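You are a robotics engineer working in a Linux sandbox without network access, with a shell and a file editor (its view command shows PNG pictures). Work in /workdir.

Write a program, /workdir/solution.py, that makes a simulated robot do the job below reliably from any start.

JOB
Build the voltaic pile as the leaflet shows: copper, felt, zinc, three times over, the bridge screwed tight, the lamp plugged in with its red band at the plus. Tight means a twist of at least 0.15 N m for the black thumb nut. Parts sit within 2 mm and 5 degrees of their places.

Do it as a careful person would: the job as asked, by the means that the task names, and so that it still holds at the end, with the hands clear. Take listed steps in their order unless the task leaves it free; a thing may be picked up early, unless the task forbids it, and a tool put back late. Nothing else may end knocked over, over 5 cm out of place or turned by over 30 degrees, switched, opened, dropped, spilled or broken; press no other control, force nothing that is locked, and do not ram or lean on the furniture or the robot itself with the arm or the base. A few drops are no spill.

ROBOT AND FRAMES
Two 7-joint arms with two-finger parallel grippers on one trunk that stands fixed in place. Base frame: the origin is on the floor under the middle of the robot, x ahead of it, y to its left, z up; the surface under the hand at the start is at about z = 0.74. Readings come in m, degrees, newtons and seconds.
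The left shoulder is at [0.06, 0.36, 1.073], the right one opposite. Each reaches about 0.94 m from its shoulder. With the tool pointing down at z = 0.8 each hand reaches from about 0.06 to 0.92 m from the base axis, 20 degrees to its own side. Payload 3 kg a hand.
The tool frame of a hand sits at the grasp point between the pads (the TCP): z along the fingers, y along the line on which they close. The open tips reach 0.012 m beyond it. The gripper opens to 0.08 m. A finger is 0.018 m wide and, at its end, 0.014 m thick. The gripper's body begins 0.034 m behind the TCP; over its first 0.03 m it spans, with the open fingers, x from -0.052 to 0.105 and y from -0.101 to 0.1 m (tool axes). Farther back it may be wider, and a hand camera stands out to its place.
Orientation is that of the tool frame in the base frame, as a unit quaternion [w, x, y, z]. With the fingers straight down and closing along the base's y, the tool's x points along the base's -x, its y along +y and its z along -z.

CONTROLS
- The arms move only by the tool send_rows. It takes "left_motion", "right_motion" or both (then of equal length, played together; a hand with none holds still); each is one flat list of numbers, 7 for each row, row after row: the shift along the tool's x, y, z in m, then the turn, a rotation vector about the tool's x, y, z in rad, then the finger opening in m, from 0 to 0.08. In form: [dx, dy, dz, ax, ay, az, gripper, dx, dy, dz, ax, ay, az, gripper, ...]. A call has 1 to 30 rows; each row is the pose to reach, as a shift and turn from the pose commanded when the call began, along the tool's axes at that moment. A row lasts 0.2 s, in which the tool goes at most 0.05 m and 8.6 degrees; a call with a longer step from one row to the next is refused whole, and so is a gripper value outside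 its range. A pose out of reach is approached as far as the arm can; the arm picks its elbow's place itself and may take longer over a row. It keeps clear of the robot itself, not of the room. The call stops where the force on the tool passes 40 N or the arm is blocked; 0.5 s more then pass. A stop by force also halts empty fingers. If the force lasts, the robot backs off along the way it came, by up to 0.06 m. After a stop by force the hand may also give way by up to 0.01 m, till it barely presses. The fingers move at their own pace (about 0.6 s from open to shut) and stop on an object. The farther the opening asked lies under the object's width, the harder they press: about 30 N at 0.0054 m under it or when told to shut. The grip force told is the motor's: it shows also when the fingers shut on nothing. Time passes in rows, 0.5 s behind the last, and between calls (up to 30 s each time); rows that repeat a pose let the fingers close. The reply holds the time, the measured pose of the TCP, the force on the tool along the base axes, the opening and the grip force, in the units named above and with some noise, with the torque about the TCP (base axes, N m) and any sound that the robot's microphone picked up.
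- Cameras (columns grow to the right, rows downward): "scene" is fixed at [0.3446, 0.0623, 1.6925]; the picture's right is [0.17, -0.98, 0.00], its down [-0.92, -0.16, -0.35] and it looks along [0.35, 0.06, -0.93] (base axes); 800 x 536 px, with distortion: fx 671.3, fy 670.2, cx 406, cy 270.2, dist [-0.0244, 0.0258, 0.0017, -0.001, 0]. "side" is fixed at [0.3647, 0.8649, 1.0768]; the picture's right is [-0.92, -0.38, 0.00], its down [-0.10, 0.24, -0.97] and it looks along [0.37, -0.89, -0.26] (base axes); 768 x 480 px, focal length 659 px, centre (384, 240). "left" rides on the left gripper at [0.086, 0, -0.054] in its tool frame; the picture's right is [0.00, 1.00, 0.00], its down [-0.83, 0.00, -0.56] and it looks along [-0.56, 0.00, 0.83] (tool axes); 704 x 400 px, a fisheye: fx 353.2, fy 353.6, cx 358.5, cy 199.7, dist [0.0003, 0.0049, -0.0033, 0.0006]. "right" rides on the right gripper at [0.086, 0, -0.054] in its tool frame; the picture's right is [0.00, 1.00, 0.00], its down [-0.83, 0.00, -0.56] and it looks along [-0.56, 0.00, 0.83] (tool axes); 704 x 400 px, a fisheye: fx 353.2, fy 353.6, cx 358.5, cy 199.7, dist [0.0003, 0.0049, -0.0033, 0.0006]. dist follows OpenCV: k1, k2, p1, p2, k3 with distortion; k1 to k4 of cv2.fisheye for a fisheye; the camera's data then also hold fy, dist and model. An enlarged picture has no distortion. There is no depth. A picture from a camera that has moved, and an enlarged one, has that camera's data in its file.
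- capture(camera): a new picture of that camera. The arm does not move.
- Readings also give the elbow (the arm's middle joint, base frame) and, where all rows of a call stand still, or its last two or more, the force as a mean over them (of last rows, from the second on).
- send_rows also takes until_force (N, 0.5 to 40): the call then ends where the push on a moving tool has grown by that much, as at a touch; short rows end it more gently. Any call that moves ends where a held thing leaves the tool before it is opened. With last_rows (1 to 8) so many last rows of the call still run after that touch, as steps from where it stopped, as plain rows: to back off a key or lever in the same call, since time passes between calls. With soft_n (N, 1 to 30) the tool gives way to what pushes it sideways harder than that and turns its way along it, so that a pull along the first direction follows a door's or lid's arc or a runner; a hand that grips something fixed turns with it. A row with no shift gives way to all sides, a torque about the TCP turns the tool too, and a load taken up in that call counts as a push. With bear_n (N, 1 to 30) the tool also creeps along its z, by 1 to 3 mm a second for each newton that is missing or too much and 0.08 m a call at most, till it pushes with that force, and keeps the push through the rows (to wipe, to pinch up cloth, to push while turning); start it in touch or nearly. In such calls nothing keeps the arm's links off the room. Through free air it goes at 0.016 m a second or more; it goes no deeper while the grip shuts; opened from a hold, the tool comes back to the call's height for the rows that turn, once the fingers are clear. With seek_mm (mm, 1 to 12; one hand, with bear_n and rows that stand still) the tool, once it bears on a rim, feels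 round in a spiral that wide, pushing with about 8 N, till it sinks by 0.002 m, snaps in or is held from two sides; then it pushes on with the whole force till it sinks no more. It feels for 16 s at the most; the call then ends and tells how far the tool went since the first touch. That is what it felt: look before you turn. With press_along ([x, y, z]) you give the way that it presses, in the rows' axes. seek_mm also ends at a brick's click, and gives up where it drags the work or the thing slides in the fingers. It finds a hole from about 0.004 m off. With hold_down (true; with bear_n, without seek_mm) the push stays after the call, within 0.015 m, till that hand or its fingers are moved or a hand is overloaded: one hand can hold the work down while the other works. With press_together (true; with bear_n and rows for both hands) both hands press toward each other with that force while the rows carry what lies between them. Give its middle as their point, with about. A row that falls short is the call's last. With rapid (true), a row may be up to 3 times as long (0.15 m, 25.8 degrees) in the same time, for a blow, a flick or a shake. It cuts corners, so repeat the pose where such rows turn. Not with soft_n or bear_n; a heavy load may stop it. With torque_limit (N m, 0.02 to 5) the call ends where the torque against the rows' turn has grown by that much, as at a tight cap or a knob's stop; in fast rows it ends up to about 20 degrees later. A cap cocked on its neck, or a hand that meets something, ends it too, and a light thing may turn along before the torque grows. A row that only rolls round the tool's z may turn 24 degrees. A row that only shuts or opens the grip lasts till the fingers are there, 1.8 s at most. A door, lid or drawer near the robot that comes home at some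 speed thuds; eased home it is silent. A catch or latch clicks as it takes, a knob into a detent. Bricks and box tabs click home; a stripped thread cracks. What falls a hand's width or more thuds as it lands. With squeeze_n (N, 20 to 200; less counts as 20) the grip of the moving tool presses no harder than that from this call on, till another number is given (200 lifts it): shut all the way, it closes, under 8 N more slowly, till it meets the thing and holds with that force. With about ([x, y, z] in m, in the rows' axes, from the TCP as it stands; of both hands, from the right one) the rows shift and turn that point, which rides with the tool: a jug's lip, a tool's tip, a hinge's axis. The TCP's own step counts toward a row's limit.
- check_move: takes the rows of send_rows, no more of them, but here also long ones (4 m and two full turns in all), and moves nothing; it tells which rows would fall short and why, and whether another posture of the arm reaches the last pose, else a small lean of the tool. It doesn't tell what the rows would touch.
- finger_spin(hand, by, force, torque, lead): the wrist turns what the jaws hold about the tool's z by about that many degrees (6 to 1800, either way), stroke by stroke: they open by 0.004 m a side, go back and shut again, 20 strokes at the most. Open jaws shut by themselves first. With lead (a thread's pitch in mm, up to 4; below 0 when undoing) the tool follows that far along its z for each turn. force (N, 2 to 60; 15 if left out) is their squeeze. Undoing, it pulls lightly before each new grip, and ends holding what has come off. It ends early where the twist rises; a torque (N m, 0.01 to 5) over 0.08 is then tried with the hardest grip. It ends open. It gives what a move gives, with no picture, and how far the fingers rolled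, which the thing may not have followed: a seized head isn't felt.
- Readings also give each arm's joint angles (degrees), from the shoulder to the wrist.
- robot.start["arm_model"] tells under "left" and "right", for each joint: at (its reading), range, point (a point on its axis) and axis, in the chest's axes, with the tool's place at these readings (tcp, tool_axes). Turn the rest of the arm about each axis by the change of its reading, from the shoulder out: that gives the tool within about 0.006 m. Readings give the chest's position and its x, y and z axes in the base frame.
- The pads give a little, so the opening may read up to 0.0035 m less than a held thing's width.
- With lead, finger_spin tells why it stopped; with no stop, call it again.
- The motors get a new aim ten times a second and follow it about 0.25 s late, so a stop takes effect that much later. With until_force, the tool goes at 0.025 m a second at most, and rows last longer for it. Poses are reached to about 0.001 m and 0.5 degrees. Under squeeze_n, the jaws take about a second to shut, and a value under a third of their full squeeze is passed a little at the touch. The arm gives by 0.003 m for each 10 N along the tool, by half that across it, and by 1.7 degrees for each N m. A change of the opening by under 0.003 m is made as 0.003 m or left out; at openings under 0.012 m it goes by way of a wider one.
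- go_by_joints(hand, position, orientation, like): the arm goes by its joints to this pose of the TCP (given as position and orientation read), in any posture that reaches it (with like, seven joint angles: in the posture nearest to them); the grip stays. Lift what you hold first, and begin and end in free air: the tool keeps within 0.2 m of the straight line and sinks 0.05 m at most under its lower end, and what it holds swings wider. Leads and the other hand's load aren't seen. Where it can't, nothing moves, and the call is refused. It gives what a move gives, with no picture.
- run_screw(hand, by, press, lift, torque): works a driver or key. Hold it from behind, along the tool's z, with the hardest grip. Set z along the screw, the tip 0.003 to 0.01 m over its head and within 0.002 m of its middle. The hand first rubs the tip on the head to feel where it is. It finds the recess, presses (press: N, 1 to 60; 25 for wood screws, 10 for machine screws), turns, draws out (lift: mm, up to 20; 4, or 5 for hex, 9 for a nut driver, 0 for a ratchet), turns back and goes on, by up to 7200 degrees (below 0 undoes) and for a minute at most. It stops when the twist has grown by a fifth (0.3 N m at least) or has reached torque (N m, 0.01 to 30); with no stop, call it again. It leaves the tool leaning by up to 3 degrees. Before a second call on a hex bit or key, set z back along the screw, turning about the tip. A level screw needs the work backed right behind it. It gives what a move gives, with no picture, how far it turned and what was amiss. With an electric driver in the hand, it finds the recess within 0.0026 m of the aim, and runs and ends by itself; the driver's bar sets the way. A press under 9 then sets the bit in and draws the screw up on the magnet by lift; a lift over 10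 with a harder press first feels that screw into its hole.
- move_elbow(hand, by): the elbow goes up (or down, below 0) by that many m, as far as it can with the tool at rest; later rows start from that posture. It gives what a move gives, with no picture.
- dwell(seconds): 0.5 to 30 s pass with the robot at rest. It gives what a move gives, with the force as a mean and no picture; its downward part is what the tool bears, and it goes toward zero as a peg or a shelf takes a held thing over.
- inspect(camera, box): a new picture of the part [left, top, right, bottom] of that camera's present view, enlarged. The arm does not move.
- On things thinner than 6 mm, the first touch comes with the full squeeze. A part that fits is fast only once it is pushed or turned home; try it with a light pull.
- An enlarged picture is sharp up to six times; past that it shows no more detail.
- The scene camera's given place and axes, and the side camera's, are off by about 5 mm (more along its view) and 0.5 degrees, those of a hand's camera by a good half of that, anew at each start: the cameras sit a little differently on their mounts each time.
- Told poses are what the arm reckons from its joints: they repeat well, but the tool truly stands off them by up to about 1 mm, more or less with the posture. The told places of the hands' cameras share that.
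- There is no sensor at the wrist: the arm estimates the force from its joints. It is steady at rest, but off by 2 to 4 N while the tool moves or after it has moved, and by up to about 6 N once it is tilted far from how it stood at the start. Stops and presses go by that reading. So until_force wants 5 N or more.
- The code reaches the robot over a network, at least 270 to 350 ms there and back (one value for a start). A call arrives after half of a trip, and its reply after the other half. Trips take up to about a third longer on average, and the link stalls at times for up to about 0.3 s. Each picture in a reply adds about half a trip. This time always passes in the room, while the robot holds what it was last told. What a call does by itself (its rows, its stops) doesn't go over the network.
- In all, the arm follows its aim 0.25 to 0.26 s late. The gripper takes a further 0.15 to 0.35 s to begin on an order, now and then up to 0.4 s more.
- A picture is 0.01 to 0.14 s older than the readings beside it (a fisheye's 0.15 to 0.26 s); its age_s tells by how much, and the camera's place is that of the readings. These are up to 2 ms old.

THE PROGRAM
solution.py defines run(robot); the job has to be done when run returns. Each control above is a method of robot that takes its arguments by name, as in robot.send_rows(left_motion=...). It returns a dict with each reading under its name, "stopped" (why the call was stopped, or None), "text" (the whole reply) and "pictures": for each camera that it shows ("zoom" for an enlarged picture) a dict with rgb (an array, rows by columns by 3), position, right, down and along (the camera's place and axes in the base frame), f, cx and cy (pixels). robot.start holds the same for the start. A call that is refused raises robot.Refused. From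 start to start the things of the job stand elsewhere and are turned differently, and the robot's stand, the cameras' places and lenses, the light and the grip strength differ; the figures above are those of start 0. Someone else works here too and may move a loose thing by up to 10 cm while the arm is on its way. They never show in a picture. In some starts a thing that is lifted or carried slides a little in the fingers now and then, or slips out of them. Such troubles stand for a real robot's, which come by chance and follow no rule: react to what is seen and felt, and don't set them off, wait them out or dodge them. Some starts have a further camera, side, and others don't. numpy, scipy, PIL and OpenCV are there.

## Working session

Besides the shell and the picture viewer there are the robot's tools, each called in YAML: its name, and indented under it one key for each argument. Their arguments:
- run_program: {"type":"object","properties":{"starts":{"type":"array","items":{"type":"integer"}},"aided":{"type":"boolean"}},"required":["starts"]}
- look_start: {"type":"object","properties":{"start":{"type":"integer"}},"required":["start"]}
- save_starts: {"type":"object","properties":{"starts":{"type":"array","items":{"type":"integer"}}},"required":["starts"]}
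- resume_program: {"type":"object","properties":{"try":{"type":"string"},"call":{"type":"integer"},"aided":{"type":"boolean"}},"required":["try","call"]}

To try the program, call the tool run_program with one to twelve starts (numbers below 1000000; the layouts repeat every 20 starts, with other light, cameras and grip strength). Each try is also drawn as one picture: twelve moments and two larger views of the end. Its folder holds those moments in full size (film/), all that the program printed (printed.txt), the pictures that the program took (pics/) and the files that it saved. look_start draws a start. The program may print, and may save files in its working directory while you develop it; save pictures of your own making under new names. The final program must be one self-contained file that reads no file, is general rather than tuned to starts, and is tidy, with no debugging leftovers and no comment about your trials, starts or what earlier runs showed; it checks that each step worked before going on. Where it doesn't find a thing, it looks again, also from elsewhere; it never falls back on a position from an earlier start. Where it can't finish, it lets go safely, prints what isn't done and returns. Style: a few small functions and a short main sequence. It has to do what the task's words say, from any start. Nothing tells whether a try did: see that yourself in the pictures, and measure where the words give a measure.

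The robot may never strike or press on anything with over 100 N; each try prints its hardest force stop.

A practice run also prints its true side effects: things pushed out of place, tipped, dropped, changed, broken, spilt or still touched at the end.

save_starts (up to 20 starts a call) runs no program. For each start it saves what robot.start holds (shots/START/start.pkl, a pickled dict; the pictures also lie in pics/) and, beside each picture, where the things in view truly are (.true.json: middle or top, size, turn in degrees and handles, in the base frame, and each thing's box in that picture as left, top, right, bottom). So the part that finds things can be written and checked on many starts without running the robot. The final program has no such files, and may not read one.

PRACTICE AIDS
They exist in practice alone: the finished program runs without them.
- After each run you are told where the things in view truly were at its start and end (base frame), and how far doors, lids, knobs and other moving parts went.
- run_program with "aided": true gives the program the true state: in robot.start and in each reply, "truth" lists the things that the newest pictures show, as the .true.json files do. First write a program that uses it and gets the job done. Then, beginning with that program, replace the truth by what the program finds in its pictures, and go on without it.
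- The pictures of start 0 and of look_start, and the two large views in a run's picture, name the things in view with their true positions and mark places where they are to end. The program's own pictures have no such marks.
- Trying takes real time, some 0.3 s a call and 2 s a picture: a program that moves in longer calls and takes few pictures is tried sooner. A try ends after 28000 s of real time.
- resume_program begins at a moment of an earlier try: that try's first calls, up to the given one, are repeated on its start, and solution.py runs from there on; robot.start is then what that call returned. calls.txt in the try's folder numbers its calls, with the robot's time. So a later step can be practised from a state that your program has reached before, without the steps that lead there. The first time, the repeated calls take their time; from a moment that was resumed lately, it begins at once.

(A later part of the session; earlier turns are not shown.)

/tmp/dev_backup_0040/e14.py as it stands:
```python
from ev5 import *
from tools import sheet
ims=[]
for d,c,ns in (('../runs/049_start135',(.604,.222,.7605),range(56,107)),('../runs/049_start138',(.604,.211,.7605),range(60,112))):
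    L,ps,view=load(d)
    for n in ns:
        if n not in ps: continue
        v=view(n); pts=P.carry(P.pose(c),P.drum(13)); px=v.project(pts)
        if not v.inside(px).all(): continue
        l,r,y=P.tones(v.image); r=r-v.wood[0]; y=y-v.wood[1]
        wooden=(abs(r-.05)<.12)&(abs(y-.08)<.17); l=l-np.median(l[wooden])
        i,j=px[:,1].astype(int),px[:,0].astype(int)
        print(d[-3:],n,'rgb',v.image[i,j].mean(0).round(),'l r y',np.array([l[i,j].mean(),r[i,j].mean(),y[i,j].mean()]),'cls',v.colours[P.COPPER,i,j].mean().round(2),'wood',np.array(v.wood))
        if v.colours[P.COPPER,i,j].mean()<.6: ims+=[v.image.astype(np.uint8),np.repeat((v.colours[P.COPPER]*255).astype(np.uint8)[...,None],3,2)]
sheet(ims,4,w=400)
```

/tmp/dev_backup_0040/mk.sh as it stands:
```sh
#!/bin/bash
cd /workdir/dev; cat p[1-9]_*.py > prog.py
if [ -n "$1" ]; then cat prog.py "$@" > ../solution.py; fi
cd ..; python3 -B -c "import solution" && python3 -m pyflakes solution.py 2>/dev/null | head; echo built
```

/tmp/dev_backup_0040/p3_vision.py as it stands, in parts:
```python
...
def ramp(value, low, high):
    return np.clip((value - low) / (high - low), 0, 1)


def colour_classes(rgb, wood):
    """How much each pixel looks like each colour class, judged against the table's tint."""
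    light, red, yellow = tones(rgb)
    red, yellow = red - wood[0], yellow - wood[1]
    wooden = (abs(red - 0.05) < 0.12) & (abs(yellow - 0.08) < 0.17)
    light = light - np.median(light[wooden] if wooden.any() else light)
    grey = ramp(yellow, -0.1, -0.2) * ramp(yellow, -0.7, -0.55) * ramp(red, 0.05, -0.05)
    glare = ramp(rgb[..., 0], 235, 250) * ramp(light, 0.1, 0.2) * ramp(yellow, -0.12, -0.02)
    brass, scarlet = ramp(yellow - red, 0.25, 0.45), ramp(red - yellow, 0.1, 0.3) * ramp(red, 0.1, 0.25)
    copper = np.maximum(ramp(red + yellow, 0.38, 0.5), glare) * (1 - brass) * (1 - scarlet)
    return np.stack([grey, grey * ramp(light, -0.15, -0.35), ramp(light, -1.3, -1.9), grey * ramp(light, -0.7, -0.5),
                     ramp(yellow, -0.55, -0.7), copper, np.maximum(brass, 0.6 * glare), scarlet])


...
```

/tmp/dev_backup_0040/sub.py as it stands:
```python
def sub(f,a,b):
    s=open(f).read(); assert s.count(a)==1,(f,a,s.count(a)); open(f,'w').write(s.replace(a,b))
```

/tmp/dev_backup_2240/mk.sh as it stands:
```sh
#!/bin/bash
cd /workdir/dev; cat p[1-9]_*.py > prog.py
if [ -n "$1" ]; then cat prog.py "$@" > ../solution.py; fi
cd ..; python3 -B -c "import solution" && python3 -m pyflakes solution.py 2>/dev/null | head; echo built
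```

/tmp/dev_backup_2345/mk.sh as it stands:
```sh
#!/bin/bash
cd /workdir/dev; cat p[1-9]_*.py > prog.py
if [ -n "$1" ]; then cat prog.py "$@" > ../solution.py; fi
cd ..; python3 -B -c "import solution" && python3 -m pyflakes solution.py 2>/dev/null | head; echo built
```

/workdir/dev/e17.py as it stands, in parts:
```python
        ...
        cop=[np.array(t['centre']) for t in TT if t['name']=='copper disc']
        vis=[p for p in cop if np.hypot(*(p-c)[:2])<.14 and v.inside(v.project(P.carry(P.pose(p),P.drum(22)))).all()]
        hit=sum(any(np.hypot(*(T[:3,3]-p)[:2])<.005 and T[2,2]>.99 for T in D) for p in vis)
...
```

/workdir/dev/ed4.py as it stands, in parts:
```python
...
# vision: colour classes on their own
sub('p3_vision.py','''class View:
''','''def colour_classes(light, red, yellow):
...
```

```bash
cd /workdir/dev; export OMP_NUM_THREADS=1
python3 - <<'EOF'
from sub import sub
sub('p3_vision.py','''    brass, scarlet = ramp(yellow - red, 0.25, 0.45), ramp(red - yellow, 0.1, 0.3) * ramp(red, 0.1, 0.25)
    copper = np.maximum(ramp(red + yellow, 0.38, 0.5), glare) * (1 - brass) * (1 - scarlet)
''','''    sheen = ramp(red + yellow, 0.1, 0.2) * ramp(light, 0.06, 0.14)
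    brass, scarlet = ramp(yellow - red, 0.25, 0.45), ramp(red - yellow, 0.1, 0.3) * ramp(red, 0.1, 0.25)
    copper = np.maximum.reduce([ramp(red + yellow, 0.38, 0.5), sheen, glare]) * (1 - brass) * (1 - scarlet)
''')
EOF
./mk.sh
sed -i 's/np.hypot(\*(p-c)\[:2\])<.14 and v.inside(v.project(P.carry(P.pose(p),P.drum(22)))).all()/np.hypot(*(p-c)[:2])<.145 and v.inside(v.project(p))/' e17.py
(python3 e17.py 045,046,049,04[0-4] > /tmp/new.txt 2>&1 &) ; mkdir -p /tmp/oldcmp; cp prog.py /tmp/oldcmp/new_prog.py
sleep 5; cat /tmp/dev_backup_0040/p[1-9]_*.py > /tmp/oldcmp/prog.py; sed 's/^from ev5 import \*/import sys; sys.path.insert(0,"\/tmp\/oldcmp"); sys.path.insert(1,"\/workdir\/dev")\nfrom ev5 import */' e17.py > /tmp/oldcmp/e17o.py; python3 /tmp/oldcmp/e17o.py 045,046,049,04[0-4] > /tmp/old.txt 2>&1; sleep 15; echo OLD; tail -20 /tmp/old.txt; echo NEW; tail -20 /tmp/new.txt; python3 e14.py | cut -c1-150
```

```text
built
OLD
040_start117 38 1 0
042_start113 70 1 0
042_start115 49 1 0
Traceback (most recent call last):
  File "/tmp/oldcmp/e17o.py", line 6, in <module>
    L,ps,view=load(d); i=int(d.split('start')[1]); TT=truth(i%20)
              ~~~~^^^
  File "/workdir/dev/ev5.py", line 14, in load
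    L=open(d+'/log.txt').read()
      ~~~~^^^^^^^^^^^^^^
FileNotFoundError: [Errno 2] No such file or directory: '../runs/043_start114/log.txt'
NEW
040_start117 38 1 0
042_start115 49 1 0
Traceback (most recent call last):
  File "/workdir/dev/e17.py", line 5, in <module>
    L,ps,view=load(d); i=int(d.split('start')[1]); TT=truth(i%20)
              ~~~~^^^
  File "/workdir/dev/ev5.py", line 14, in load
    L=open(d+'/log.txt').read()
      ~~~~^^^^^^^^^^^^^^
FileNotFoundError: [Errno 2] No such file or directory: '../runs/043_start114/log.txt'
135 57 rgb [158.  92.  53.] l r y [-0.27  0.33  0.34] cls 0.9 wood [0.16 0.4 ]
135 69 rgb [255. 188. 115.] l r y [0.12 0.07 0.17] cls 0.71 wood [0.23 0.45]
135 103 rgb [255. 165.  97.] l r y [0.11 0.2  0.27] cls 0.97 wood [0.23 0.45]
135 104 rgb [255. 164.  97.] l r y [0.14 0.2  0.27] cls 1.0 wood [0.23 0.45]
138 61 rgb [201. 122.  70.] l r y [-0.2   0.36  0.4 ] cls 1.0 wood [0.12 0.35]
138 75 rgb [254. 191. 131.] l r y [0.18 0.1  0.11] cls 0.99 wood [0.18 0.39]
138 76 rgb [240. 178. 122.] l r y [0.25 0.11 0.12] cls 0.99 wood [0.18 0.39]
138 109 rgb [251. 170. 109.] l r y [0.12 0.2  0.22] cls 0.97 wood [0.18 0.39]
138 110 rgb [252. 171. 110.] l r y [0.16 0.2  0.22] cls 1.0 wood [0.18 0.39]Traceback (most recent call last):
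  File "/workdir/dev/e14.py", line 15, in <module>
    sheet(ims,4,w=400)
    ~~~~~^^^^^^^^^^^^^
  File "/workdir/dev/tools.py", line 4, in sheet
    H=max(i.shape[0] for i in ims);W=max(i.shape[1] for i in ims)
ValueError: max() iterable argument is empty
```

```bash
cd /workdir/dev; export OMP_NUM_THREADS=1
(python3 e17.py 045,046,049,04[0-2] > /tmp/new.txt 2>&1 &) ; python3 /tmp/oldcmp/e17o.py 045,046,049,04[0-2] > /tmp/old.txt 2>&1; sleep 25; echo OLD; tail -20 /tmp/old.txt; echo NEW; tail -20 /tmp/new.txt
```

```text
OLD
040_start117 38 1 0
042_start113 70 1 0
042_start115 49 1 0
049_start135 69 1 0
[183 179   9] 383
NEW
040_start117 38 1 0
042_start115 49 1 0
[183 181  10] 383
```

```bash
cd /workdir/dev; ./mk.sh dbg.py; wc -l ../solution.py
```

```text
built
1425 ../solution.py
```

run_program:
  starts: [140,141,142,143,144,145,146,147,148,149]

```text
start 140: the program ran to its end; ended at 1367 s after 430 calls; force stops 0; side effects: none; picture: runs/050_start140/film.png
truly, at the start (base frame, m): pile stand middle [0.664, 0.131, 0.78], turned 117.0 degrees; copper disc middle [0.812, 0.395, 0.759], turned -87.0 degrees; felt disc middle [0.669, 0.388, 0.76], turned -87.0 degrees; zinc disc middle [0.663, -0.072, 0.759], turned -90.0 degrees; copper disc middle [0.672, 0.312, 0.759], turned -87.0 degrees; felt disc middle [0.807, -0.072, 0.76], turned -90.0 degrees; zinc disc middle [0.744, 0.316, 0.759], turned -87.0 degrees; copper disc middle [0.735, -0.072, 0.759], turned -90.0 degrees; felt disc middle [0.816, 0.319, 0.76], turned -87.0 degrees; zinc disc middle [0.74, 0.392, 0.759], turned -87.0 degrees; brass bridge middle [0.785, -0.14, 0.759], turned 0.0 degrees; black thumb nut middle [0.778, -0.191, 0.755], turned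 160.0 degrees; black thumb nut middle [0.695, -0.187, 0.755], turned -34.0 degrees; lamp plug middle [0.599, -0.166, 0.75], turned 176.0 degrees; fittings board middle [0.735, -0.125, 0.753], turned -90.0 degrees; disc board middle [0.742, 0.354, 0.75], turned -87.0 degrees
truly, at the end (base frame, m): pile stand middle [0.664, 0.131, 0.78], turned 117.0 degrees; copper disc middle [0.692, 0.076, 0.767], turned -105.0 degrees; felt disc middle [0.692, 0.076, 0.772], turned -116.0 degrees; zinc disc middle [0.692, 0.075, 0.791], turned -80.0 degrees; copper disc middle [0.692, 0.076, 0.781], turned -104.0 degrees; felt disc middle [0.692, 0.076, 0.8], turned -58.0 degrees; zinc disc middle [0.692, 0.075, 0.777], turned -102.0 degrees; copper disc middle [0.692, 0.075, 0.795], turned -78.0 degrees; felt disc middle [0.692, 0.076, 0.786], turned -111.0 degrees; zinc disc middle [0.692, 0.076, 0.805], turned -79.0 degrees; brass bridge middle [0.675, 0.108, 0.809], turned 118.0 degrees; black thumb nut middle [0.692, 0.076, 0.818], turned -90.0 degrees; black thumb nut middle [0.658, 0.142, 0.818], turned 107.0 degrees; lamp plug middle [0.629, 0.201, 0.771], turned 117.0 degrees
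Step 6: the part slipped out of the fingers.
Step 9: the part slipped out of the fingers.
Step 13: the part slipped out of the fingers.
The pile is built.

start 141: the program ran to its end; ended at 1284 s after 405 calls; force stops 0; side effects: none; picture: runs/050_start141/film.png
truly, at the start (base frame, m): pile stand middle [0.568, 0.141, 0.78], turned -29.0 degrees; copper disc middle [0.695, 0.385, 0.759], turned -91.0 degrees; felt disc middle [0.551, 0.388, 0.76], turned -91.0 degrees; zinc disc middle [0.562, -0.077, 0.759], turned -89.0 degrees; copper disc middle [0.55, 0.312, 0.759], turned -91.0 degrees; felt disc middle [0.706, -0.074, 0.76], turned -89.0 degrees; zinc disc middle [0.622, 0.31, 0.759], turned -91.0 degrees; copper disc middle [0.634, -0.075, 0.759], turned -89.0 degrees; felt disc middle [0.694, 0.309, 0.76], turned -91.0 degrees; zinc disc middle [0.623, 0.386, 0.759], turned -91.0 degrees; brass bridge middle [0.686, -0.142, 0.759], turned 1.0 degrees; black thumb nut middle [0.69, -0.185, 0.755], turned 144.0 degrees; black thumb nut middle [0.611, -0.195, 0.755], turned 13.0 degrees; lamp plug middle [0.467, -0.128, 0.75], turned -96.0 degrees; disc board middle [0.623, 0.348, 0.75], turned -91.0 degrees; fittings board middle [0.635, -0.128, 0.753], turned -89.0 degrees
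truly, at the end (base frame, m): pile stand middle [0.567, 0.141, 0.78], turned -29.0 degrees; copper disc middle [0.513, 0.171, 0.78], turned -125.0 degrees; felt disc middle [0.514, 0.171, 0.785], turned -125.0 degrees; zinc disc middle [0.514, 0.171, 0.777], turned -70.0 degrees; copper disc middle [0.513, 0.171, 0.794], turned -118.0 degrees; felt disc middle [0.513, 0.171, 0.799], turned -38.0 degrees; zinc disc middle [0.514, 0.17, 0.79], turned -117.0 degrees; copper disc middle [0.514, 0.171, 0.767], turned -66.0 degrees; felt disc middle [0.514, 0.171, 0.772], turned -114.0 degrees; zinc disc middle [0.513, 0.171, 0.804], turned -130.0 degrees; brass bridge middle [0.545, 0.153, 0.809], turned 151.0 degrees; black thumb nut middle [0.578, 0.135, 0.818], turned -41.0 degrees; black thumb nut middle [0.513, 0.171, 0.817], turned 24.0 degrees; lamp plug middle [0.635, 0.103, 0.771], turned -29.0 degrees; disc board middle [0.623, 0.348, 0.75], turned -91.0 degrees; orange t-shirt middle [0.589, 0.697, 0.771], its own corners (two of the hem, then the upper outer ends) [[0.621, 0.708, 0.749], [0.595, 0.715, 0.741], [0.531, 0.783, 0.741], [0.616, 0.597, 0.742]], the middle of its top edge [0.545, 0.68, 0.742], 21% lying open
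The pile is built.

start 142: the program ran to its end; ended at 1475 s after 472 calls; force stops 0; side effects: none; picture: runs/050_start142/film.png
truly, at the start (base frame, m): pile stand middle [0.668, -0.012, 0.78], turned -105.0 degrees; copper disc middle [0.767, 0.249, 0.759], turned -93.0 degrees; felt disc middle [0.623, 0.256, 0.76], turned -93.0 degrees; zinc disc middle [0.613, -0.222, 0.759], turned -90.0 degrees; copper disc middle [0.62, 0.18, 0.759], turned -93.0 degrees; felt disc middle [0.757, -0.222, 0.76], turned -90.0 degrees; zinc disc middle [0.692, 0.177, 0.759], turned -93.0 degrees; copper disc middle [0.685, -0.222, 0.759], turned -90.0 degrees; felt disc middle [0.764, 0.173, 0.76], turned -93.0 degrees; zinc disc middle [0.695, 0.252, 0.759], turned -93.0 degrees; brass bridge middle [0.735, -0.29, 0.759], turned 0.0 degrees; black thumb nut middle [0.75, -0.344, 0.755], turned -90.0 degrees; black thumb nut middle [0.688, -0.352, 0.755], turned -152.0 degrees; lamp plug middle [0.535, -0.289, 0.75], turned -23.0 degrees; fittings board middle [0.685, -0.275, 0.753], turned -90.0 degrees; disc board middle [0.693, 0.214, 0.75], turned -93.0 degrees
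truly, at the end (base frame, m): pile stand middle [0.668, -0.012, 0.78], turned -105.0 degrees; copper disc middle [0.684, 0.048, 0.795], turned -125.0 degrees; felt disc middle [0.684, 0.048, 0.772], turned -114.0 degrees; zinc disc middle [0.684, 0.048, 0.777], turned -75.0 degrees; copper disc middle [0.684, 0.047, 0.767], turned -107.0 degrees; felt disc middle [0.684, 0.048, 0.786], turned -67.0 degrees; zinc disc middle [0.684, 0.047, 0.791], turned -102.0 degrees; copper disc middle [0.685, 0.048, 0.781], turned -69.0 degrees; felt disc middle [0.684, 0.048, 0.8], turned -119.0 degrees; zinc disc middle [0.684, 0.048, 0.804], turned -116.0 degrees; brass bridge middle [0.675, 0.012, 0.809], turned 75.0 degrees; black thumb nut middle [0.684, 0.048, 0.818], turned 1.0 degrees; black thumb nut middle [0.665, -0.023, 0.818], turned 27.0 degrees; lamp plug middle [0.647, -0.087, 0.771], turned -106.0 degrees; orange t-shirt middle [0.639, 0.547, 0.771], its own corners (two of the hem, then the upper outer ends) [[0.671, 0.558, 0.749], [0.645, 0.565, 0.741], [0.581, 0.633, 0.741], [0.666, 0.447, 0.742]], the middle of its top edge [0.595, 0.53, 0.742], 21% lying open; fittings board middle [0.685, -0.275, 0.753], turned -90.0 degrees
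Step 6: the part slipped out of the fingers.
Step 12: the part slipped out of the fingers.
Step 12: the part slipped out of the fingers.
Step 12: the fingers didn't close well on the nut.
Step 12: the part slipped out of the fingers.
The pile is built.

start 143: the program ran to its end; ended at 1218 s after 378 calls; force stops 0; side effects: none; picture: runs/050_start143/film.png
truly, at the start (base frame, m): pile stand middle [0.658, 0.083, 0.78], turned 71.0 degrees; copper disc middle [0.752, 0.356, 0.759], turned -92.0 degrees; felt disc middle [0.608, 0.36, 0.76], turned -92.0 degrees; zinc disc middle [0.622, -0.127, 0.759], turned -86.0 degrees; copper disc middle [0.606, 0.284, 0.759], turned -92.0 degrees; felt disc middle [0.765, -0.117, 0.76], turned -86.0 degrees; zinc disc middle [0.678, 0.282, 0.759], turned -92.0 degrees; copper disc middle [0.693, -0.122, 0.759], turned -86.0 degrees; felt disc middle [0.75, 0.28, 0.76], turned -92.0 degrees; zinc disc middle [0.68, 0.358, 0.759], turned -92.0 degrees; brass bridge middle [0.748, -0.186, 0.759], turned 4.0 degrees; black thumb nut middle [0.767, -0.239, 0.755], turned -86.0 degrees; black thumb nut middle [0.649, -0.254, 0.755], turned 70.0 degrees; lamp plug middle [0.532, -0.215, 0.75], turned 119.0 degrees; disc board middle [0.679, 0.32, 0.75], turned -92.0 degrees; fittings board middle [0.697, -0.175, 0.753], turned -86.0 degrees
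truly, at the end (base frame, m): pile stand middle [0.658, 0.082, 0.78], turned 71.0 degrees; copper disc middle [0.637, 0.024, 0.767], turned -129.0 degrees; felt disc middle [0.637, 0.024, 0.772], turned -125.0 degrees; zinc disc middle [0.637, 0.024, 0.777], turned -77.0 degrees; copper disc middle [0.638, 0.024, 0.795], turned -110.0 degrees; felt disc middle [0.637, 0.024, 0.799], turned -55.0 degrees; zinc disc middle [0.637, 0.024, 0.791], turned -121.0 degrees; copper disc middle [0.637, 0.024, 0.781], turned -67.0 degrees; felt disc middle [0.638, 0.024, 0.786], turned -114.0 degrees; zinc disc middle [0.637, 0.024, 0.804], turned -133.0 degrees; brass bridge middle [0.649, 0.058, 0.809], turned 71.0 degrees; black thumb nut middle [0.637, 0.024, 0.818], turned 1.0 degrees; black thumb nut middle [0.662, 0.094, 0.818], turned -98.0 degrees; lamp plug middle [0.683, 0.156, 0.771], turned 71.0 degrees; orange t-shirt middle [0.639, 0.647, 0.771], its own corners (two of the hem, then the upper outer ends) [[0.671, 0.658, 0.749], [0.645, 0.665, 0.741], [0.581, 0.733, 0.741], [0.666, 0.547, 0.742]], the middle of its top edge [0.595, 0.63, 0.742], 21% lying open; disc board middle [0.679, 0.32, 0.75], turned -92.0 degrees
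Step 12: the fingers didn't close well on the nut.
The pile is built.

start 144: the program ran to its end; ended at 1285 s after 399 calls; force stops 0; side effects: none; picture: runs/050_start144/film.png
truly, at the start (base frame, m): pile stand middle [0.633, 0.207, 0.78], turned -3.0 degrees; copper disc middle [0.697, 0.456, 0.759], turned -90.0 degrees; felt disc middle [0.553, 0.456, 0.76], turned -90.0 degrees; zinc disc middle [0.56, -0.025, 0.759], turned -90.0 degrees; copper disc middle [0.554, 0.38, 0.759], turned -90.0 degrees; felt disc middle [0.704, -0.026, 0.76], turned -90.0 degrees; zinc disc middle [0.626, 0.38, 0.759], turned -90.0 degrees; copper disc middle [0.632, -0.025, 0.759], turned -90.0 degrees; felt disc middle [0.698, 0.38, 0.76], turned -90.0 degrees; zinc disc middle [0.625, 0.456, 0.759], turned -90.0 degrees; brass bridge middle [0.681, -0.094, 0.759], turned 0.0 degrees; black thumb nut middle [0.734, -0.143, 0.755], turned 130.0 degrees; black thumb nut middle [0.664, -0.138, 0.755], turned 33.0 degrees; lamp plug middle [0.495, -0.091, 0.75], turned -119.0 degrees; fittings board middle [0.632, -0.078, 0.753], turned -90.0 degrees; disc board middle [0.626, 0.418, 0.75], turned -90.0 degrees
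truly, at the end (base frame, m): pile stand middle [0.632, 0.206, 0.78], turned -3.0 degrees; copper disc middle [0.571, 0.21, 0.78], turned -113.0 degrees; felt disc middle [0.571, 0.209, 0.785], turned -115.0 degrees; zinc disc middle [0.57, 0.21, 0.79], turned -69.0 degrees; copper disc middle [0.57, 0.209, 0.794], turned -115.0 degrees; felt disc middle [0.57, 0.209, 0.799], turned -52.0 degrees; zinc disc middle [0.571, 0.21, 0.777], turned -110.0 degrees; copper disc middle [0.571, 0.21, 0.767], turned -76.0 degrees; felt disc middle [0.571, 0.21, 0.772], turned -105.0 degrees; zinc disc middle [0.571, 0.209, 0.804], turned -114.0 degrees; brass bridge middle [0.607, 0.208, 0.809], turned -3.0 degrees; black thumb nut middle [0.644, 0.206, 0.818], turned 17.0 degrees; black thumb nut middle [0.57, 0.21, 0.817], turned 55.0 degrees; lamp plug middle [0.71, 0.202, 0.77], turned -3.0 degrees; disc board middle [0.626, 0.418, 0.75], turned -90.0 degrees; orange t-shirt middle [0.589, 0.747, 0.771], its own corners (two of the hem, then the upper outer ends) [[0.621, 0.758, 0.749], [0.595, 0.765, 0.741], [0.531, 0.833, 0.741], [0.616, 0.647, 0.742]], the middle of its top edge [0.545, 0.73, 0.742], 21% lying open
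The pile is built.

start 145: the program ran to its end; ended at 1286 s after 406 calls; force stops 0; side effects: none; picture: runs/050_start145/film.png
truly, at the start (base frame, m): pile stand middle [0.6, -0.015, 0.78], turned -20.0 degrees; copper disc middle [0.757, 0.238, 0.759], turned -90.0 degrees; felt disc middle [0.613, 0.238, 0.76], turned -90.0 degrees; zinc disc middle [0.613, -0.222, 0.759], turned -90.0 degrees; copper disc middle [0.613, 0.162, 0.759], turned -90.0 degrees; felt disc middle [0.757, -0.222, 0.76], turned -90.0 degrees; zinc disc middle [0.685, 0.162, 0.759], turned -90.0 degrees; copper disc middle [0.685, -0.222, 0.759], turned -90.0 degrees; felt disc middle [0.757, 0.162, 0.76], turned -90.0 degrees; zinc disc middle [0.685, 0.238, 0.759], turned -90.0 degrees; brass bridge middle [0.735, -0.29, 0.759], turned 0.0 degrees; black thumb nut middle [0.787, -0.35, 0.755], turned -112.0 degrees; black thumb nut middle [0.591, -0.351, 0.755], turned -30.0 degrees; lamp plug middle [0.535, -0.247, 0.75], turned 141.0 degrees; disc board middle [0.685, 0.2, 0.75], turned -90.0 degrees; fittings board middle [0.685, -0.275, 0.753], turned -90.0 degrees
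truly, at the end (base frame, m): pile stand middle [0.599, -0.015, 0.78], turned -20.0 degrees; copper disc middle [0.542, 0.006, 0.795], turned -127.0 degrees; felt disc middle [0.541, 0.007, 0.772], turned -118.0 degrees; zinc disc middle [0.541, 0.007, 0.777], turned 7.0 degrees; copper disc middle [0.542, 0.007, 0.781], turned -97.0 degrees; felt disc middle [0.541, 0.006, 0.799], turned -44.0 degrees; zinc disc middle [0.541, 0.007, 0.791], turned -103.0 degrees; copper disc middle [0.542, 0.006, 0.767], turned -60.0 degrees; felt disc middle [0.541, 0.007, 0.786], turned -125.0 degrees; zinc disc middle [0.541, 0.006, 0.804], turned -164.0 degrees; brass bridge middle [0.576, -0.006, 0.809], turned 160.0 degrees; black thumb nut middle [0.611, -0.019, 0.818], turned 69.0 degrees; black thumb nut middle [0.541, 0.007, 0.818], turned 69.0 degrees; lamp plug middle [0.673, -0.042, 0.771], turned -20.0 degrees; orange t-shirt middle [0.639, 0.547, 0.771], its own corners (two of the hem, then the upper outer ends) [[0.671, 0.558, 0.749], [0.645, 0.565, 0.741], [0.581, 0.633, 0.741], [0.666, 0.447, 0.742]], the middle of its top edge [0.595, 0.53, 0.742], 21% lying open; fittings board middle [0.685, -0.275, 0.753], turned -90.0 degrees
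Step 3: the part slipped out of the fingers.
Step 9: the part slipped out of the fingers.
The pile is built.

start 146: the program ran to its end; ended at 1254 s after 385 calls; force stops 0; side effects: none; picture: runs/050_start146/film.png
truly, at the start (base frame, m): pile stand middle [0.62, 0.088, 0.78], turned 59.0 degrees; copper disc middle [0.742, 0.363, 0.759], turned -93.0 degrees; felt disc middle [0.598, 0.37, 0.76], turned -93.0 degrees; zinc disc middle [0.613, -0.122, 0.759], turned -90.0 degrees; copper disc middle [0.595, 0.295, 0.759], turned -93.0 degrees; felt disc middle [0.757, -0.122, 0.76], turned -90.0 degrees; zinc disc middle [0.666, 0.291, 0.759], turned -93.0 degrees; copper disc middle [0.685, -0.122, 0.759], turned -90.0 degrees; felt disc middle [0.738, 0.287, 0.76], turned -93.0 degrees; zinc disc middle [0.67, 0.367, 0.759], turned -93.0 degrees; brass bridge middle [0.735, -0.19, 0.759], turned 0.0 degrees; black thumb nut middle [0.778, -0.251, 0.755], turned 92.0 degrees; black thumb nut middle [0.675, -0.244, 0.755], turned -90.0 degrees; lamp plug middle [0.535, -0.122, 0.75], turned 163.0 degrees; fittings board middle [0.685, -0.175, 0.753], turned -90.0 degrees; disc board middle [0.668, 0.329, 0.75], turned -93.0 degrees
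truly, at the end (base frame, m): pile stand middle [0.62, 0.088, 0.78], turned 59.0 degrees; copper disc middle [0.588, 0.035, 0.767], turned -127.0 degrees; felt disc middle [0.588, 0.035, 0.785], turned -123.0 degrees; zinc disc middle [0.588, 0.035, 0.79], turned -74.0 degrees; copper disc middle [0.589, 0.035, 0.78], turned -114.0 degrees; felt disc middle [0.588, 0.035, 0.799], turned -39.0 degrees; zinc disc middle [0.588, 0.035, 0.777], turned -120.0 degrees; copper disc middle [0.588, 0.035, 0.794], turned -62.0 degrees; felt disc middle [0.589, 0.035, 0.772], turned -115.0 degrees; zinc disc middle [0.588, 0.035, 0.804], turned -132.0 degrees; brass bridge middle [0.607, 0.066, 0.809], turned 59.0 degrees; black thumb nut middle [0.626, 0.098, 0.818], turned -75.0 degrees; black thumb nut middle [0.588, 0.035, 0.817], turned -66.0 degrees; lamp plug middle [0.66, 0.155, 0.771], turned 59.0 degrees; disc board middle [0.668, 0.329, 0.75], turned -93.0 degrees; orange t-shirt middle [0.639, 0.647, 0.771], its own corners (two of the hem, then the upper outer ends) [[0.671, 0.658, 0.749], [0.645, 0.665, 0.741], [0.581, 0.733, 0.741], [0.666, 0.547, 0.742]], the middle of its top edge [0.595, 0.63, 0.742], 21% lying open
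Step 12: the hand met something on its way to the nut.
The pile is built.

start 147: the program ran to its end; ended at 1104 s after 361 calls; force stops 0; side effects: none; picture: runs/050_start147/film.png
truly, at the start (base frame, m): pile stand middle [0.746, -0.031, 0.78], turned 46.0 degrees; copper disc middle [0.794, 0.27, 0.759], turned -81.0 degrees; felt disc middle [0.652, 0.247, 0.76], turned -81.0 degrees; zinc disc middle [0.675, -0.223, 0.759], turned -94.0 degrees; copper disc middle [0.664, 0.172, 0.759], turned -81.0 degrees; felt disc middle [0.818, -0.233, 0.76], turned -94.0 degrees; zinc disc middle [0.735, 0.184, 0.759], turned -81.0 degrees; copper disc middle [0.746, -0.228, 0.759], turned -94.0 degrees; felt disc middle [0.806, 0.195, 0.76], turned -81.0 degrees; zinc disc middle [0.723, 0.259, 0.759], turned -81.0 degrees; brass bridge middle [0.792, -0.299, 0.759], turned -4.0 degrees; black thumb nut middle [0.778, -0.362, 0.755], turned 174.0 degrees; black thumb nut middle [0.728, -0.349, 0.755], turned -94.0 degrees; lamp plug middle [0.606, -0.344, 0.751], turned 180.0 degrees; disc board middle [0.729, 0.221, 0.75], turned -81.0 degrees; fittings board middle [0.743, -0.281, 0.753], turned -94.0 degrees
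truly, at the end (base frame, m): pile stand middle [0.713, -0.047, 0.78], turned 44.0 degrees; copper disc middle [0.669, -0.091, 0.781], turned -108.0 degrees; felt disc middle [0.669, -0.091, 0.8], turned -101.0 degrees; zinc disc middle [0.669, -0.091, 0.805], turned -84.0 degrees; copper disc middle [0.669, -0.09, 0.795], turned -99.0 degrees; felt disc middle [0.669, -0.09, 0.772], turned -69.0 degrees; zinc disc middle [0.669, -0.09, 0.777], turned -95.0 degrees; copper disc middle [0.669, -0.09, 0.767], turned -74.0 degrees; felt disc middle [0.669, -0.091, 0.786], turned -92.0 degrees; zinc disc middle [0.669, -0.09, 0.791], turned -105.0 degrees; brass bridge middle [0.695, -0.065, 0.809], turned 44.0 degrees; black thumb nut middle [0.722, -0.039, 0.818], turned -35.0 degrees; black thumb nut middle [0.669, -0.09, 0.818], turned 36.0 degrees; lamp plug middle [0.77, 0.007, 0.771], turned 44.0 degrees; orange t-shirt middle [0.689, 0.547, 0.771], its own corners (two of the hem, then the upper outer ends) [[0.721, 0.558, 0.749], [0.695, 0.565, 0.741], [0.631, 0.633, 0.741], [0.716, 0.447, 0.742]], the middle of its top edge [0.645, 0.53, 0.742], 21% lying open
The pile is built.

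start 148: the program ran to its end; ended at 1230 s after 380 calls; force stops 0; side effects: none; picture: runs/050_start148/film.png
truly, at the start (base frame, m): pile stand middle [0.643, 0.107, 0.78], turned -16.0 degrees; copper disc middle [0.687, 0.404, 0.759], turned -78.0 degrees; felt disc middle [0.546, 0.373, 0.76], turned -78.0 degrees; zinc disc middle [0.563, -0.072, 0.759], turned -90.0 degrees; copper disc middle [0.562, 0.299, 0.759], turned -78.0 degrees; felt disc middle [0.707, -0.072, 0.76], turned -90.0 degrees; zinc disc middle [0.632, 0.314, 0.759], turned -78.0 degrees; copper disc middle [0.635, -0.072, 0.759], turned -90.0 degrees; felt disc middle [0.703, 0.329, 0.76], turned -78.0 degrees; zinc disc middle [0.616, 0.389, 0.759], turned -78.0 degrees; brass bridge middle [0.685, -0.14, 0.759], turned 0.0 degrees; black thumb nut middle [0.683, -0.19, 0.755], turned -122.0 degrees; black thumb nut middle [0.625, -0.194, 0.755], turned -90.0 degrees; lamp plug middle [0.497, -0.091, 0.75], turned -159.0 degrees; disc board middle [0.624, 0.351, 0.75], turned -78.0 degrees; fittings board middle [0.635, -0.125, 0.753], turned -90.0 degrees
truly, at the end (base frame, m): pile stand middle [0.642, 0.107, 0.78], turned -16.0 degrees; copper disc middle [0.584, 0.125, 0.78], turned -116.0 degrees; felt disc middle [0.584, 0.125, 0.772], turned -114.0 degrees; zinc disc middle [0.583, 0.125, 0.79], turned -68.0 degrees; copper disc middle [0.583, 0.125, 0.794], turned -110.0 degrees; felt disc middle [0.583, 0.124, 0.799], turned -36.0 degrees; zinc disc middle [0.582, 0.124, 0.804], turned -110.0 degrees; copper disc middle [0.583, 0.124, 0.767], turned -80.0 degrees; felt disc middle [0.584, 0.124, 0.785], turned -115.0 degrees;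 zinc disc middle [0.583, 0.124, 0.777], turned -110.0 degrees; brass bridge middle [0.618, 0.114, 0.809], turned 164.0 degrees; black thumb nut middle [0.583, 0.124, 0.817], turned -116.0 degrees; black thumb nut middle [0.654, 0.103, 0.818], turned 94.0 degrees; lamp plug middle [0.717, 0.085, 0.77], turned -16.0 degrees; disc board middle [0.624, 0.351, 0.75], turned -78.0 degrees; orange t-shirt middle [0.589, 0.697, 0.771], its own corners (two of the hem, then the upper outer ends) [[0.621, 0.708, 0.749], [0.595, 0.715, 0.741], [0.531, 0.783, 0.741], [0.616, 0.597, 0.742]], the middle of its top edge [0.545, 0.68, 0.742], 21% lying open
The pile is built.

start 149: the program ran to its end; ended at 1355 s after 432 calls; force stops 0; side effects: none; picture: runs/050_start149/film.png
truly, at the start (base frame, m): pile stand middle [0.738, 0.151, 0.78], turned 144.0 degrees; copper disc middle [0.807, 0.463, 0.759], turned -87.0 degrees; felt disc middle [0.664, 0.455, 0.76], turned -87.0 degrees; zinc disc middle [0.663, -0.022, 0.759], turned -90.0 degrees; copper disc middle [0.668, 0.38, 0.759], turned -87.0 degrees; felt disc middle [0.807, -0.022, 0.76], turned -90.0 degrees; zinc disc middle [0.739, 0.383, 0.759], turned -87.0 degrees; copper disc middle [0.735, -0.022, 0.759], turned -90.0 degrees; felt disc middle [0.811, 0.387, 0.76], turned -87.0 degrees; zinc disc middle [0.735, 0.459, 0.759], turned -87.0 degrees; brass bridge middle [0.785, -0.09, 0.759], turned 0.0 degrees; black thumb nut middle [0.807, -0.129, 0.755], turned 17.0 degrees; black thumb nut middle [0.707, -0.111, 0.755], turned 12.0 degrees; lamp plug middle [0.581, -0.066, 0.75], turned -168.0 degrees; fittings board middle [0.735, -0.075, 0.753], turned -90.0 degrees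; disc board middle [0.737, 0.421, 0.75], turned -87.0 degrees
truly, at the end (base frame, m): pile stand middle [0.738, 0.151, 0.78], turned 144.0 degrees; copper disc middle [0.787, 0.115, 0.767], turned -114.0 degrees; felt disc middle [0.787, 0.115, 0.785], turned -119.0 degrees; zinc disc middle [0.787, 0.115, 0.79], turned -80.0 degrees; copper disc middle [0.787, 0.115, 0.78], turned -107.0 degrees; felt disc middle [0.787, 0.114, 0.799], turned -123.0 degrees; zinc disc middle [0.787, 0.115, 0.777], turned -112.0 degrees; copper disc middle [0.787, 0.115, 0.794], turned -79.0 degrees; felt disc middle [0.787, 0.114, 0.772], turned -113.0 degrees; zinc disc middle [0.788, 0.114, 0.804], turned -115.0 degrees; brass bridge middle [0.758, 0.136, 0.809], turned -37.0 degrees; black thumb nut middle [0.728, 0.158, 0.818], turned -140.0 degrees; black thumb nut middle [0.787, 0.114, 0.817], turned 129.0 degrees; lamp plug middle [0.675, 0.198, 0.771], turned 144.0 degrees; disc board middle [0.737, 0.421, 0.75], turned -87.0 degrees
The pile is built.
```

```bash
cd /workdir; python3 dev/summ.py 050 140 | cut -c1-160
```

```text
## 050_start140 [430 1367s] cpu 131.4458445 minE -408
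   6 zinc [170 404s] L do<travel [740. 392.1 852.1] F [-1.4, -1.9, -0.2] o 33.0 0.0 stopped in row 5 (left hand): the held thing left the tool; E357
   6 zinc [172 409s] PRINT Step 6: the part slipped out of the fingers.
   9 zinc [236 549s] L do<close_on [740.6 392.1 786. ] F [-0.4, -1.1, -1.8] o 33.0 0.1 stopped in row 6 (left hand): the held thing left the tool; E36
   9 zinc [238 553s] PRINT Step 9: the part slipped out of the fingers.
   10 bridg [275 644s] R do<press [676.4 107.5 817.5] F [-0.1, 0.0, 2.7] o 21.1 27.2 {'bear_n': 6, 'seek_mm': 2} stopped in row 3 (right hand): it sank 
   13 plug [341 1133s] STOP plug table [470.1 30. 762.4] y0.3 t179.9
   13 plug [360 1187s] STOP plug holder [ 666.2 -138.2 785.9] y-90.5 t140.1
   13 plug [363 1194s] L do<travel [568.2 -56.1 871.4] F [0.3, 1.9, -0.2] o 6.5 0.0 stopped in row 6 (left hand): the held thing left the tool; thud E2
   13 plug [365 1198s] PRINT Step 13: the part slipped out of the fingers.
   13 plug [377 1238s] STOP plug table [470. 29.9 759.8] y90.2 t179.8
   13 plug [393 1280s] STOP plug holder [ 666. -149.5 786.5] y89.2 t140.0
   13 plug [420 1345s] fit check_load plug [628.4 200.8 804. ] y116.5 t2.6 q0.88 p0.96 d [-0.4 0.2 -5.2 2.4 1.4 -0.4]
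   13 plug [421 1345s] fit check_stand stand [662.6 130.6 759.8] y116.8 t0.0 q0.54 p0.72 d [-0.7 -0.8 -0.2 -0. -0. 0.1]
   13 plug [424 1353s] L do<thread [627. 202.3 789. ] F [-0.8, 0.3, 0.8] o 35.4 26.2 {'until_force': 10} stopped in row 7 (left hand): FORCE; the comma
   spins 
## 050_start141 [405 1284s] cpu 131.912046821 minE -473
   8 felt [224 510s] fit is_seated felt [514.1 168.9 799.2] y-29.3 t3.5 q0.36 p0.91 d [-0.3 -3.1 2.7 3.5 0.2 0. ]
   10 bridg [249 561s] fit pick_up bridge [ 686.1 -141.2 756.5] y1.2 t0.0 q0.89 p0.91 d [1.2 0. 8.4 0. 0. 0.1]
   13 plug [327 1094s] STOP plug table [469.9 29.9 759.5] y30.1 t179.8
   13 plug [343 1142s] STOP plug table [ 425.4 -171.2 768. ] y29.9 t119.9
   13 plug [361 1177s] fit pick_up plug [ 405. -171.9 757.7] y98.8 t90.0 q0.51 p0.67 d [ 0.7 -1.3 -0.3 0. -0.1 -0.3]
   13 plug [365 1194s] STOP plug holder [ 575. -148.5 784.3] y1.4 t130.1
   13 plug [376 1211s] fit check_holder holder [ 568.9 -150.1 765.2] y91.6 t0.0 q0.29 p0.00 d [ 0.4 -1.5 0.3 0. 0. 0.5]
   spins 
## 050_start142 [472 1474s] cpu 187.093781136 minE -496
   2 felt [103 260s] L do<thread [683.7 46.2 828.2] F [-1.1, 0.9, 0.1] o 35.6 41.2 {'until_force': 10} stopped in row 5 (left hand): FORCE; the comman
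   2 felt [104 269s] L do<press [683.6 46.9 784.7] F [-1.6, 0.9, 2.7] o 35.6 40.7 {'bear_n': 6, 'seek_mm': 2} stopped in row 3 (left hand): it sank an
   5 felt [159 388s] R do<thread [684. 49.3 828.1] F [-1.2, -0.7, -2.3] o 36.0 35.3 {'until_force': 10} stopped in row 5 (right hand): FORCE; the comm
   5 felt [160 395s] R do<press [684. 48.4 795.2] F [-1.1, -0.8, 1.5] o 36.0 35.0 {'bear_n': 6, 'seek_mm': 2} stopped in row 3 (right hand): it sank a
   6 zinc [172 422s] L do<close_on [694.8 251.4 786.7] F [-0.7, -0.5, -0.8] o 9.2 0.1 stopped in row 8 (left hand): the held thing left the tool; E306
   6 zinc [174 426s] PRINT Step 6: the part slipped out of the fingers.
   10 bridg [250 586s] fit pick_up bridge [ 734.4 -288.7 756.5] y-0.0 t0.0 q0.93 p1.00 d [ 0.1 -0.9 8.5 -0. 0. 0.1]
   12 nut [300 872s] R do<travel [ 675.8 -190.7 865.6] F [0.2, -2.0, -3.9] o 0.0 29.3 stopped in row 6 (right hand): the held thing left the tool; thu
   12 nut [302 876s] PRINT Step 12: the part slipped out of the fingers.
   12 nut [322 943s] STOP nut table [470.9 28.3 756.3] y120.0 t149.9
   12 nut [325 951s] R do<travel [483.5 -2.3 855.8] F [0.5, -3.8, -3.0] o 0.0 29.0 stopped in row 15 (right hand): the held thing left the tool; thud 
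   12 nut [327 955s] PRINT Step 12: the part slipped out of the fingers.
   12 nut [342 993s] PRINT Step 12: the fingers didn't close well on the nut.
   12 nut [359 1038s] STOP nut table [474.1 37. 759.2] y-120.0 t150.2
   12 nut [366 1050s] fit check_load nut [476.5 42.5 801.1] y-120.2 t95.0 q0.46 p0.75 d [ 2.3 4. 0. -3.8 2.7 0.1]
   12 nut [366 1050s] fit check_load nut [476.6 42.2 801.4] y-120.3 t99.6 q0.46 p0.73 d [ 0.1 -0.2 0.3 -0. 0. -0.1]
   12 nut [366 1050s] STOP nut table [472. 33.6 759.6] y-120.0 t144.9
   12 nut [368 1054s] fit check_load nut [474.7 38.3 802.1] y-119.7 t91.0 q0.54 p0.65 d [0.6 0.7 0. 0.9 0. 0.1]
   12 nut [368 1054s] fit check_load nut [474.6 38.2 802.1] y-119.8 t90.2 q0.47 p0.68 d [-0.1 -0.1 0.1 0. -0. -0. ]
   12 nut [383 1091s] STOP nut table [470.4 30.8 756.9] y-120.0 t149.9
   12 nut [386 1099s] L do<travel [469.8 31.2 860.1] F [0.8, -2.2, 2.6] o 0.0 31.3 stopped in row 6 (left hand): the held thing left the tool; thud E2
   12 nut [388 1103s] PRINT Step 12: the part slipped out of the fingers.
   13 plug [426 1366s] fit pick_up plug [ 525.3 -284.4 750.2] y157.3 t90.0 q0.53 p0.67 d [ 0.4 -0.7 -0.2 -0. 0. 0.5]
   13 plug [430 1380s] STOP plug holder [ 616.5 -283.5 785.1] y90.0 t120.2
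   13 plug [439 1397s] fit check_load plug [ 615.7 -296.6 815.5] y89.9 t2.0 q0.90 p0.90 d [-0.9 -3. -1.4 -2.1 -0.2 -0.1]
   13 plug [440 1397s] fit check_holder holder [ 616.2 -293.6 764.6] y89.8 t0.0 q0.25 p0.00 d [-0.3 0.3 -0.7 -0. 0. -0.2]
   13 plug [463 1452s] fit check_stand stand [666.8 -11.2 759.9] y-105.5 t0.0 q0.51 p0.81 d [-0.3 1. -0.1 -0. 0. -0.4]
   13 plug [466 1460s] R do<thread [646.8 -88.4 785. ] F [-0.8, -3.4, -0.8] o 35.2 41.1 {'until_force': 10} stopped in row 7 (right hand): FORCE; the c
   spins 
## 050_start143 [378 1218s] cpu 123.530106304 minE -455
   2 felt [105 259s] L do<thread [638.2 22.9 829.5] F [-1.2, -0.4, 0.7] o 35.8 38.4 {'until_force': 10} stopped in row 5 (left hand): FORCE; the comma
   2 felt [106 267s] L do<press [637.6 23.8 785.1] F [-0.3, -2.5, -1.0] o 35.8 38.8 {'bear_n': 6, 'seek_mm': 2} stopped in row 3 (left hand): it sank 
   12 nut [286 830s] PRINT Step 12: the fingers didn't close well on the nut.
   13 plug [322 1087s] STOP plug table [470. 29.4 759.1] y89.7 t179.7
   13 plug [338 1127s] STOP plug holder [ 630.4 -205.6 785.9] y94.0 t139.8
   13 plug [371 1202s] L do<thread [683.1 153.4 794.2] F [-1.1, -0.6, -1.0] o 35.1 38.8 {'until_force': 10} stopped in row 5 (left hand): FORCE; the co
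   spins 
## 050_start144 [399 1285s] cpu 119.89080260899999 minE -407
   4 copper [151 351s] L do<thread [571.8 211.5 822. ] F [0.5, -0.2, -0.3] o 42.8 35.4 {'until_force': 10} stopped in row 6 (left hand): FORCE; the comm
   4 copper [152 357s] L do<press [571.8 211.8 791. ] F [0.0, 0.1, 1.7] o 42.8 34.1 {'bear_n': 6, 'seek_mm': 2} stopped in row 3 (left hand): it sank an
   12 nut [294 853s] STOP nut table [410. 30.5 755.8] y90.0 t179.8
   13 plug [337 1143s] STOP plug table [ 425.5 -171. 767.8] y30.1 t120.1
   13 plug [357 1190s] STOP plug holder [568.2 -98.8 785.8] y179.5 t140.2
   13 plug [388 1259s] fit check_stand stand [632.8 207.8 760.1] y-3.2 t0.0 q0.48 p0.66 d [ 0.1 0. 0.1 0. 0. -0.1]
   13 plug [391 1267s] L do<thread [711.2 203.4 788.8] F [-1.7, -0.5, -2.3] o 35.1 35.0 {'until_force': 10} stopped in row 7 (left hand): FORCE; the co
   spins 
## 050_start145 [406 1286s] cpu 131.880107796 minE -468
   1 copper [91 227s] fit is_seated copper [541.1 9.1 763.9] y-20.1 t0.4 q0.52 p0.88 d [ 0.5 0.8 -0.6 -0.3 -0.3 0. ]
   3 zinc [121 296s] R do<travel [540.8 6.5 868.3] F [-0.2, 1.0, 0.6] o 12.0 0.1 stopped in row 9 (right hand): the held thing left the tool; E-265
   3 zinc [123 300s] PRINT Step 3: the part slipped out of the fingers.
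   9 zinc [254 594s] L do<travel [684.2 238.1 852.3] F [-0.1, -1.7, 1.4] o 33.0 0.0 stopped in row 5 (left hand): the held thing left the tool; E305
   9 zinc [256 598s] PRINT Step 9: the part slipped out of the fingers.
   13 plug [357 1167s] STOP plug table [410. 30.4 759.8] y89.8 t179.9
   13 plug [372 1207s] STOP plug holder [ 616.6 -300.5 784.7] y90.2 t129.9
   13 plug [399 1269s] R do<thread [672.2 -41.2 784.6] F [-1.0, 0.3, -0.2] o 35.4 27.3 {'until_force': 10} stopped in row 7 (right hand): FORCE; the co
   spins 
## 050_start146 [385 1254s] cpu 122.215152694 minE -469
   4 copper [144 339s] L do<thread [588.2 34.4 822.3] F [0.6, -1.0, 1.0] o 42.6 40.1 {'until_force': 10} stopped in row 6 (left hand): FORCE; the comman
   4 copper [145 346s] L do<press [589. 35.6 790.7] F [-0.1, -0.2, 2.0] o 42.6 39.9 {'bear_n': 6, 'seek_mm': 2} stopped in row 3 (left hand): it sank an
   8 felt [216 495s] R do<thread [588.4 35.1 828.1] F [-0.1, 0.2, 1.5] o 40.9 40.9 {'until_force': 10} stopped in row 5 (right hand): FORCE; the comma
   8 felt [217 500s] R do<press [587.9 34.9 808.9] F [-0.9, -1.5, 1.3] o 42.9 39.4 {'bear_n': 6, 'seek_mm': 2} stopped in row 3 (right hand): it sank 
   12 nut [286 830s] R do<close_on [ 777.9 -252.3 774.5] F [-0.8, -1.0, 0.9] o 32.8 0.1 {'until_force': 8} stopped in row 5 (right hand): FORCE; the c
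   12 nut [287 832s] PRINT Step 12: the hand met something on its way to the nut.
   12 nut [294 848s] fit pick_up nut [ 757.6 -230.3 748. ] y2.2 t0.0 q0.72 p0.79 d [-1.8 -1.2 -2.4 -6. 9.1 0. ]
   13 plug [328 1117s] STOP plug table [410. 30.1 759.2] y-90.1 t179.8
   13 plug [347 1166s] STOP plug holder [ 616.7 -201.2 786.7] y89.5 t140.2
   13 plug [379 1240s] L do<thread [659.5 154.1 788.3] F [1.6, -1.1, -2.6] o 35.1 39.5 {'until_force': 10} stopped in row 6 (left hand): FORCE; the com
   spins 
## 050_start147 [361 1104s] cpu 92.04543384 minE -507
    [73 173s] R do<draw_nearer [754.9 -22.8 792.1] F [0.0, -1.3, -0.5] o 31.4 0.0 {'until_force': 8} E-240
    [75 178s] R do<draw_nearer [722.4 -39.9 792.1] F [5.9, 3.3, -1.8] o 13.9 25.9 {'until_force': 25} E-254
    [77 182s] R do<draw_nearer [721.1 -39.9 866.8] F [-1.8, 1.3, -1.6] o 31.9 0.2 E-262
   13 plug [318 1012s] STOP plug holder [ 673. -303.6 785. ] y86.1 t130.0
   13 plug [356 1094s] fit is_seated plug [769.6 5.6 759.8] y43.9 t0.4 q0.44 p0.38 d [-0.3 -0. -0.3 -0.1 0.4 0. ]
   spins 
## 050_start148 [380 1230s] cpu 108.872557028 minE -495
   3 zinc [115 275s] fit pick_up zinc [616.3 389. 756.4] y-3.7 t0.0 q0.93 p0.98 d [ 1.8 -1.1 0.9 -14.6 -9.9 -1.4]
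   5 felt [166 386s] L do<thread [583.9 125.5 822.9] F [-1.0, -0.6, 1.1] o 36.0 34.3 {'until_force': 10} stopped in row 5 (left hand): FORCE; the comm
   9 zinc [239 547s] L do<thread [584.8 126.1 822. ] F [-1.4, -0.4, 1.3] o 42.3 35.3 {'until_force': 10} stopped in row 8 (left hand): FORCE; the comm
   9 zinc [240 552s] L do<press [583.3 125.1 814.7] F [-1.2, 0.1, 2.3] o 42.3 34.7 {'bear_n': 6, 'seek_mm': 2} stopped in row 3 (left hand): it sank a
   10 bridg [247 566s] fit pick_up bridge [ 686.2 -138.8 756.5] y0.2 t0.0 q0.94 p1.00 d [ 1.8 -0.5 8.5 0. -0. 0.1]
   13 plug [322 1098s] STOP plug table [ 425.1 -171.3 767.8] y30.0 t120.0
   13 plug [330 1113s] fit check_load plug [ 416. -188.9 803. ] y-43.5 t89.8 q0.76 p0.87 d [ 0.9 0.9 -3.3 0.5 -0.5 0.4]
   13 plug [341 1144s] STOP plug holder [ 574.2 -143.5 786. ] y179.8 t140.0
   13 plug [348 1157s] fit check_load plug [ 570. -142.1 814.5] y90.0 t4.5 q0.91 p1.00 d [ 1.7 1. -2.4 0.6 -4.7 0. ]
   13 plug [349 1157s] STOP plug holder [ 573.1 -144.7 787.7] y-179.9 t135.3
   13 plug [378 1222s] fit is_seated plug [718.3 85.8 759.4] y-16.3 t0.4 q0.54 p0.63 d [ 0.1 0.1 -0.8 0.4 0.1 -0. ]
   spins 
## 050_start149 [432 1355s] cpu 120.421099401 minE -449
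   5 felt [162 367s] fit is_seated felt [788.1 116. 783.7] y143.6 t4.3 q0.51 p0.88 d [-0.3 2. 1.2 -3.4 -2.5 -0.1]
   8 felt [211 468s] L do<thread [789.6 114.3 830.1] F [0.1, 0.3, 1.6] o 35.6 38.6 {'until_force': 10} stopped in row 5 (left hand): FORCE; the comman
   8 felt [212 473s] L do<press [787.8 116.1 822.6] F [-1.2, 0.9, 1.4] o 35.6 38.2 {'bear_n': 6, 'seek_mm': 2} stopped in row 3 (left hand): it sank a
   11 nut [274 614s] STOP nut table [470. 29.9 755.8] y90.0 t179.7
   12 nut [316 897s] STOP nut table [470.5 28.3 755.4] y105.0 t170.0
   13 plug [357 1176s] STOP plug table [470. 29.9 759.1] y-89.9 t179.7
   13 plug [376 1224s] STOP plug holder [665.8 -99.3 786. ] y89.8 t140.4
   13 plug [400 1280s] STOP plug holder [665.2 -93.2 788.7] y-0.6 t179.7
   13 plug [426 1341s] L do<thread [674.7 198.3 784.7] F [0.0, 1.6, 1.8] o 35.3 38.7 {'until_force': 10} stopped in row 7 (left hand): FORCE; the comma
   spins 
```

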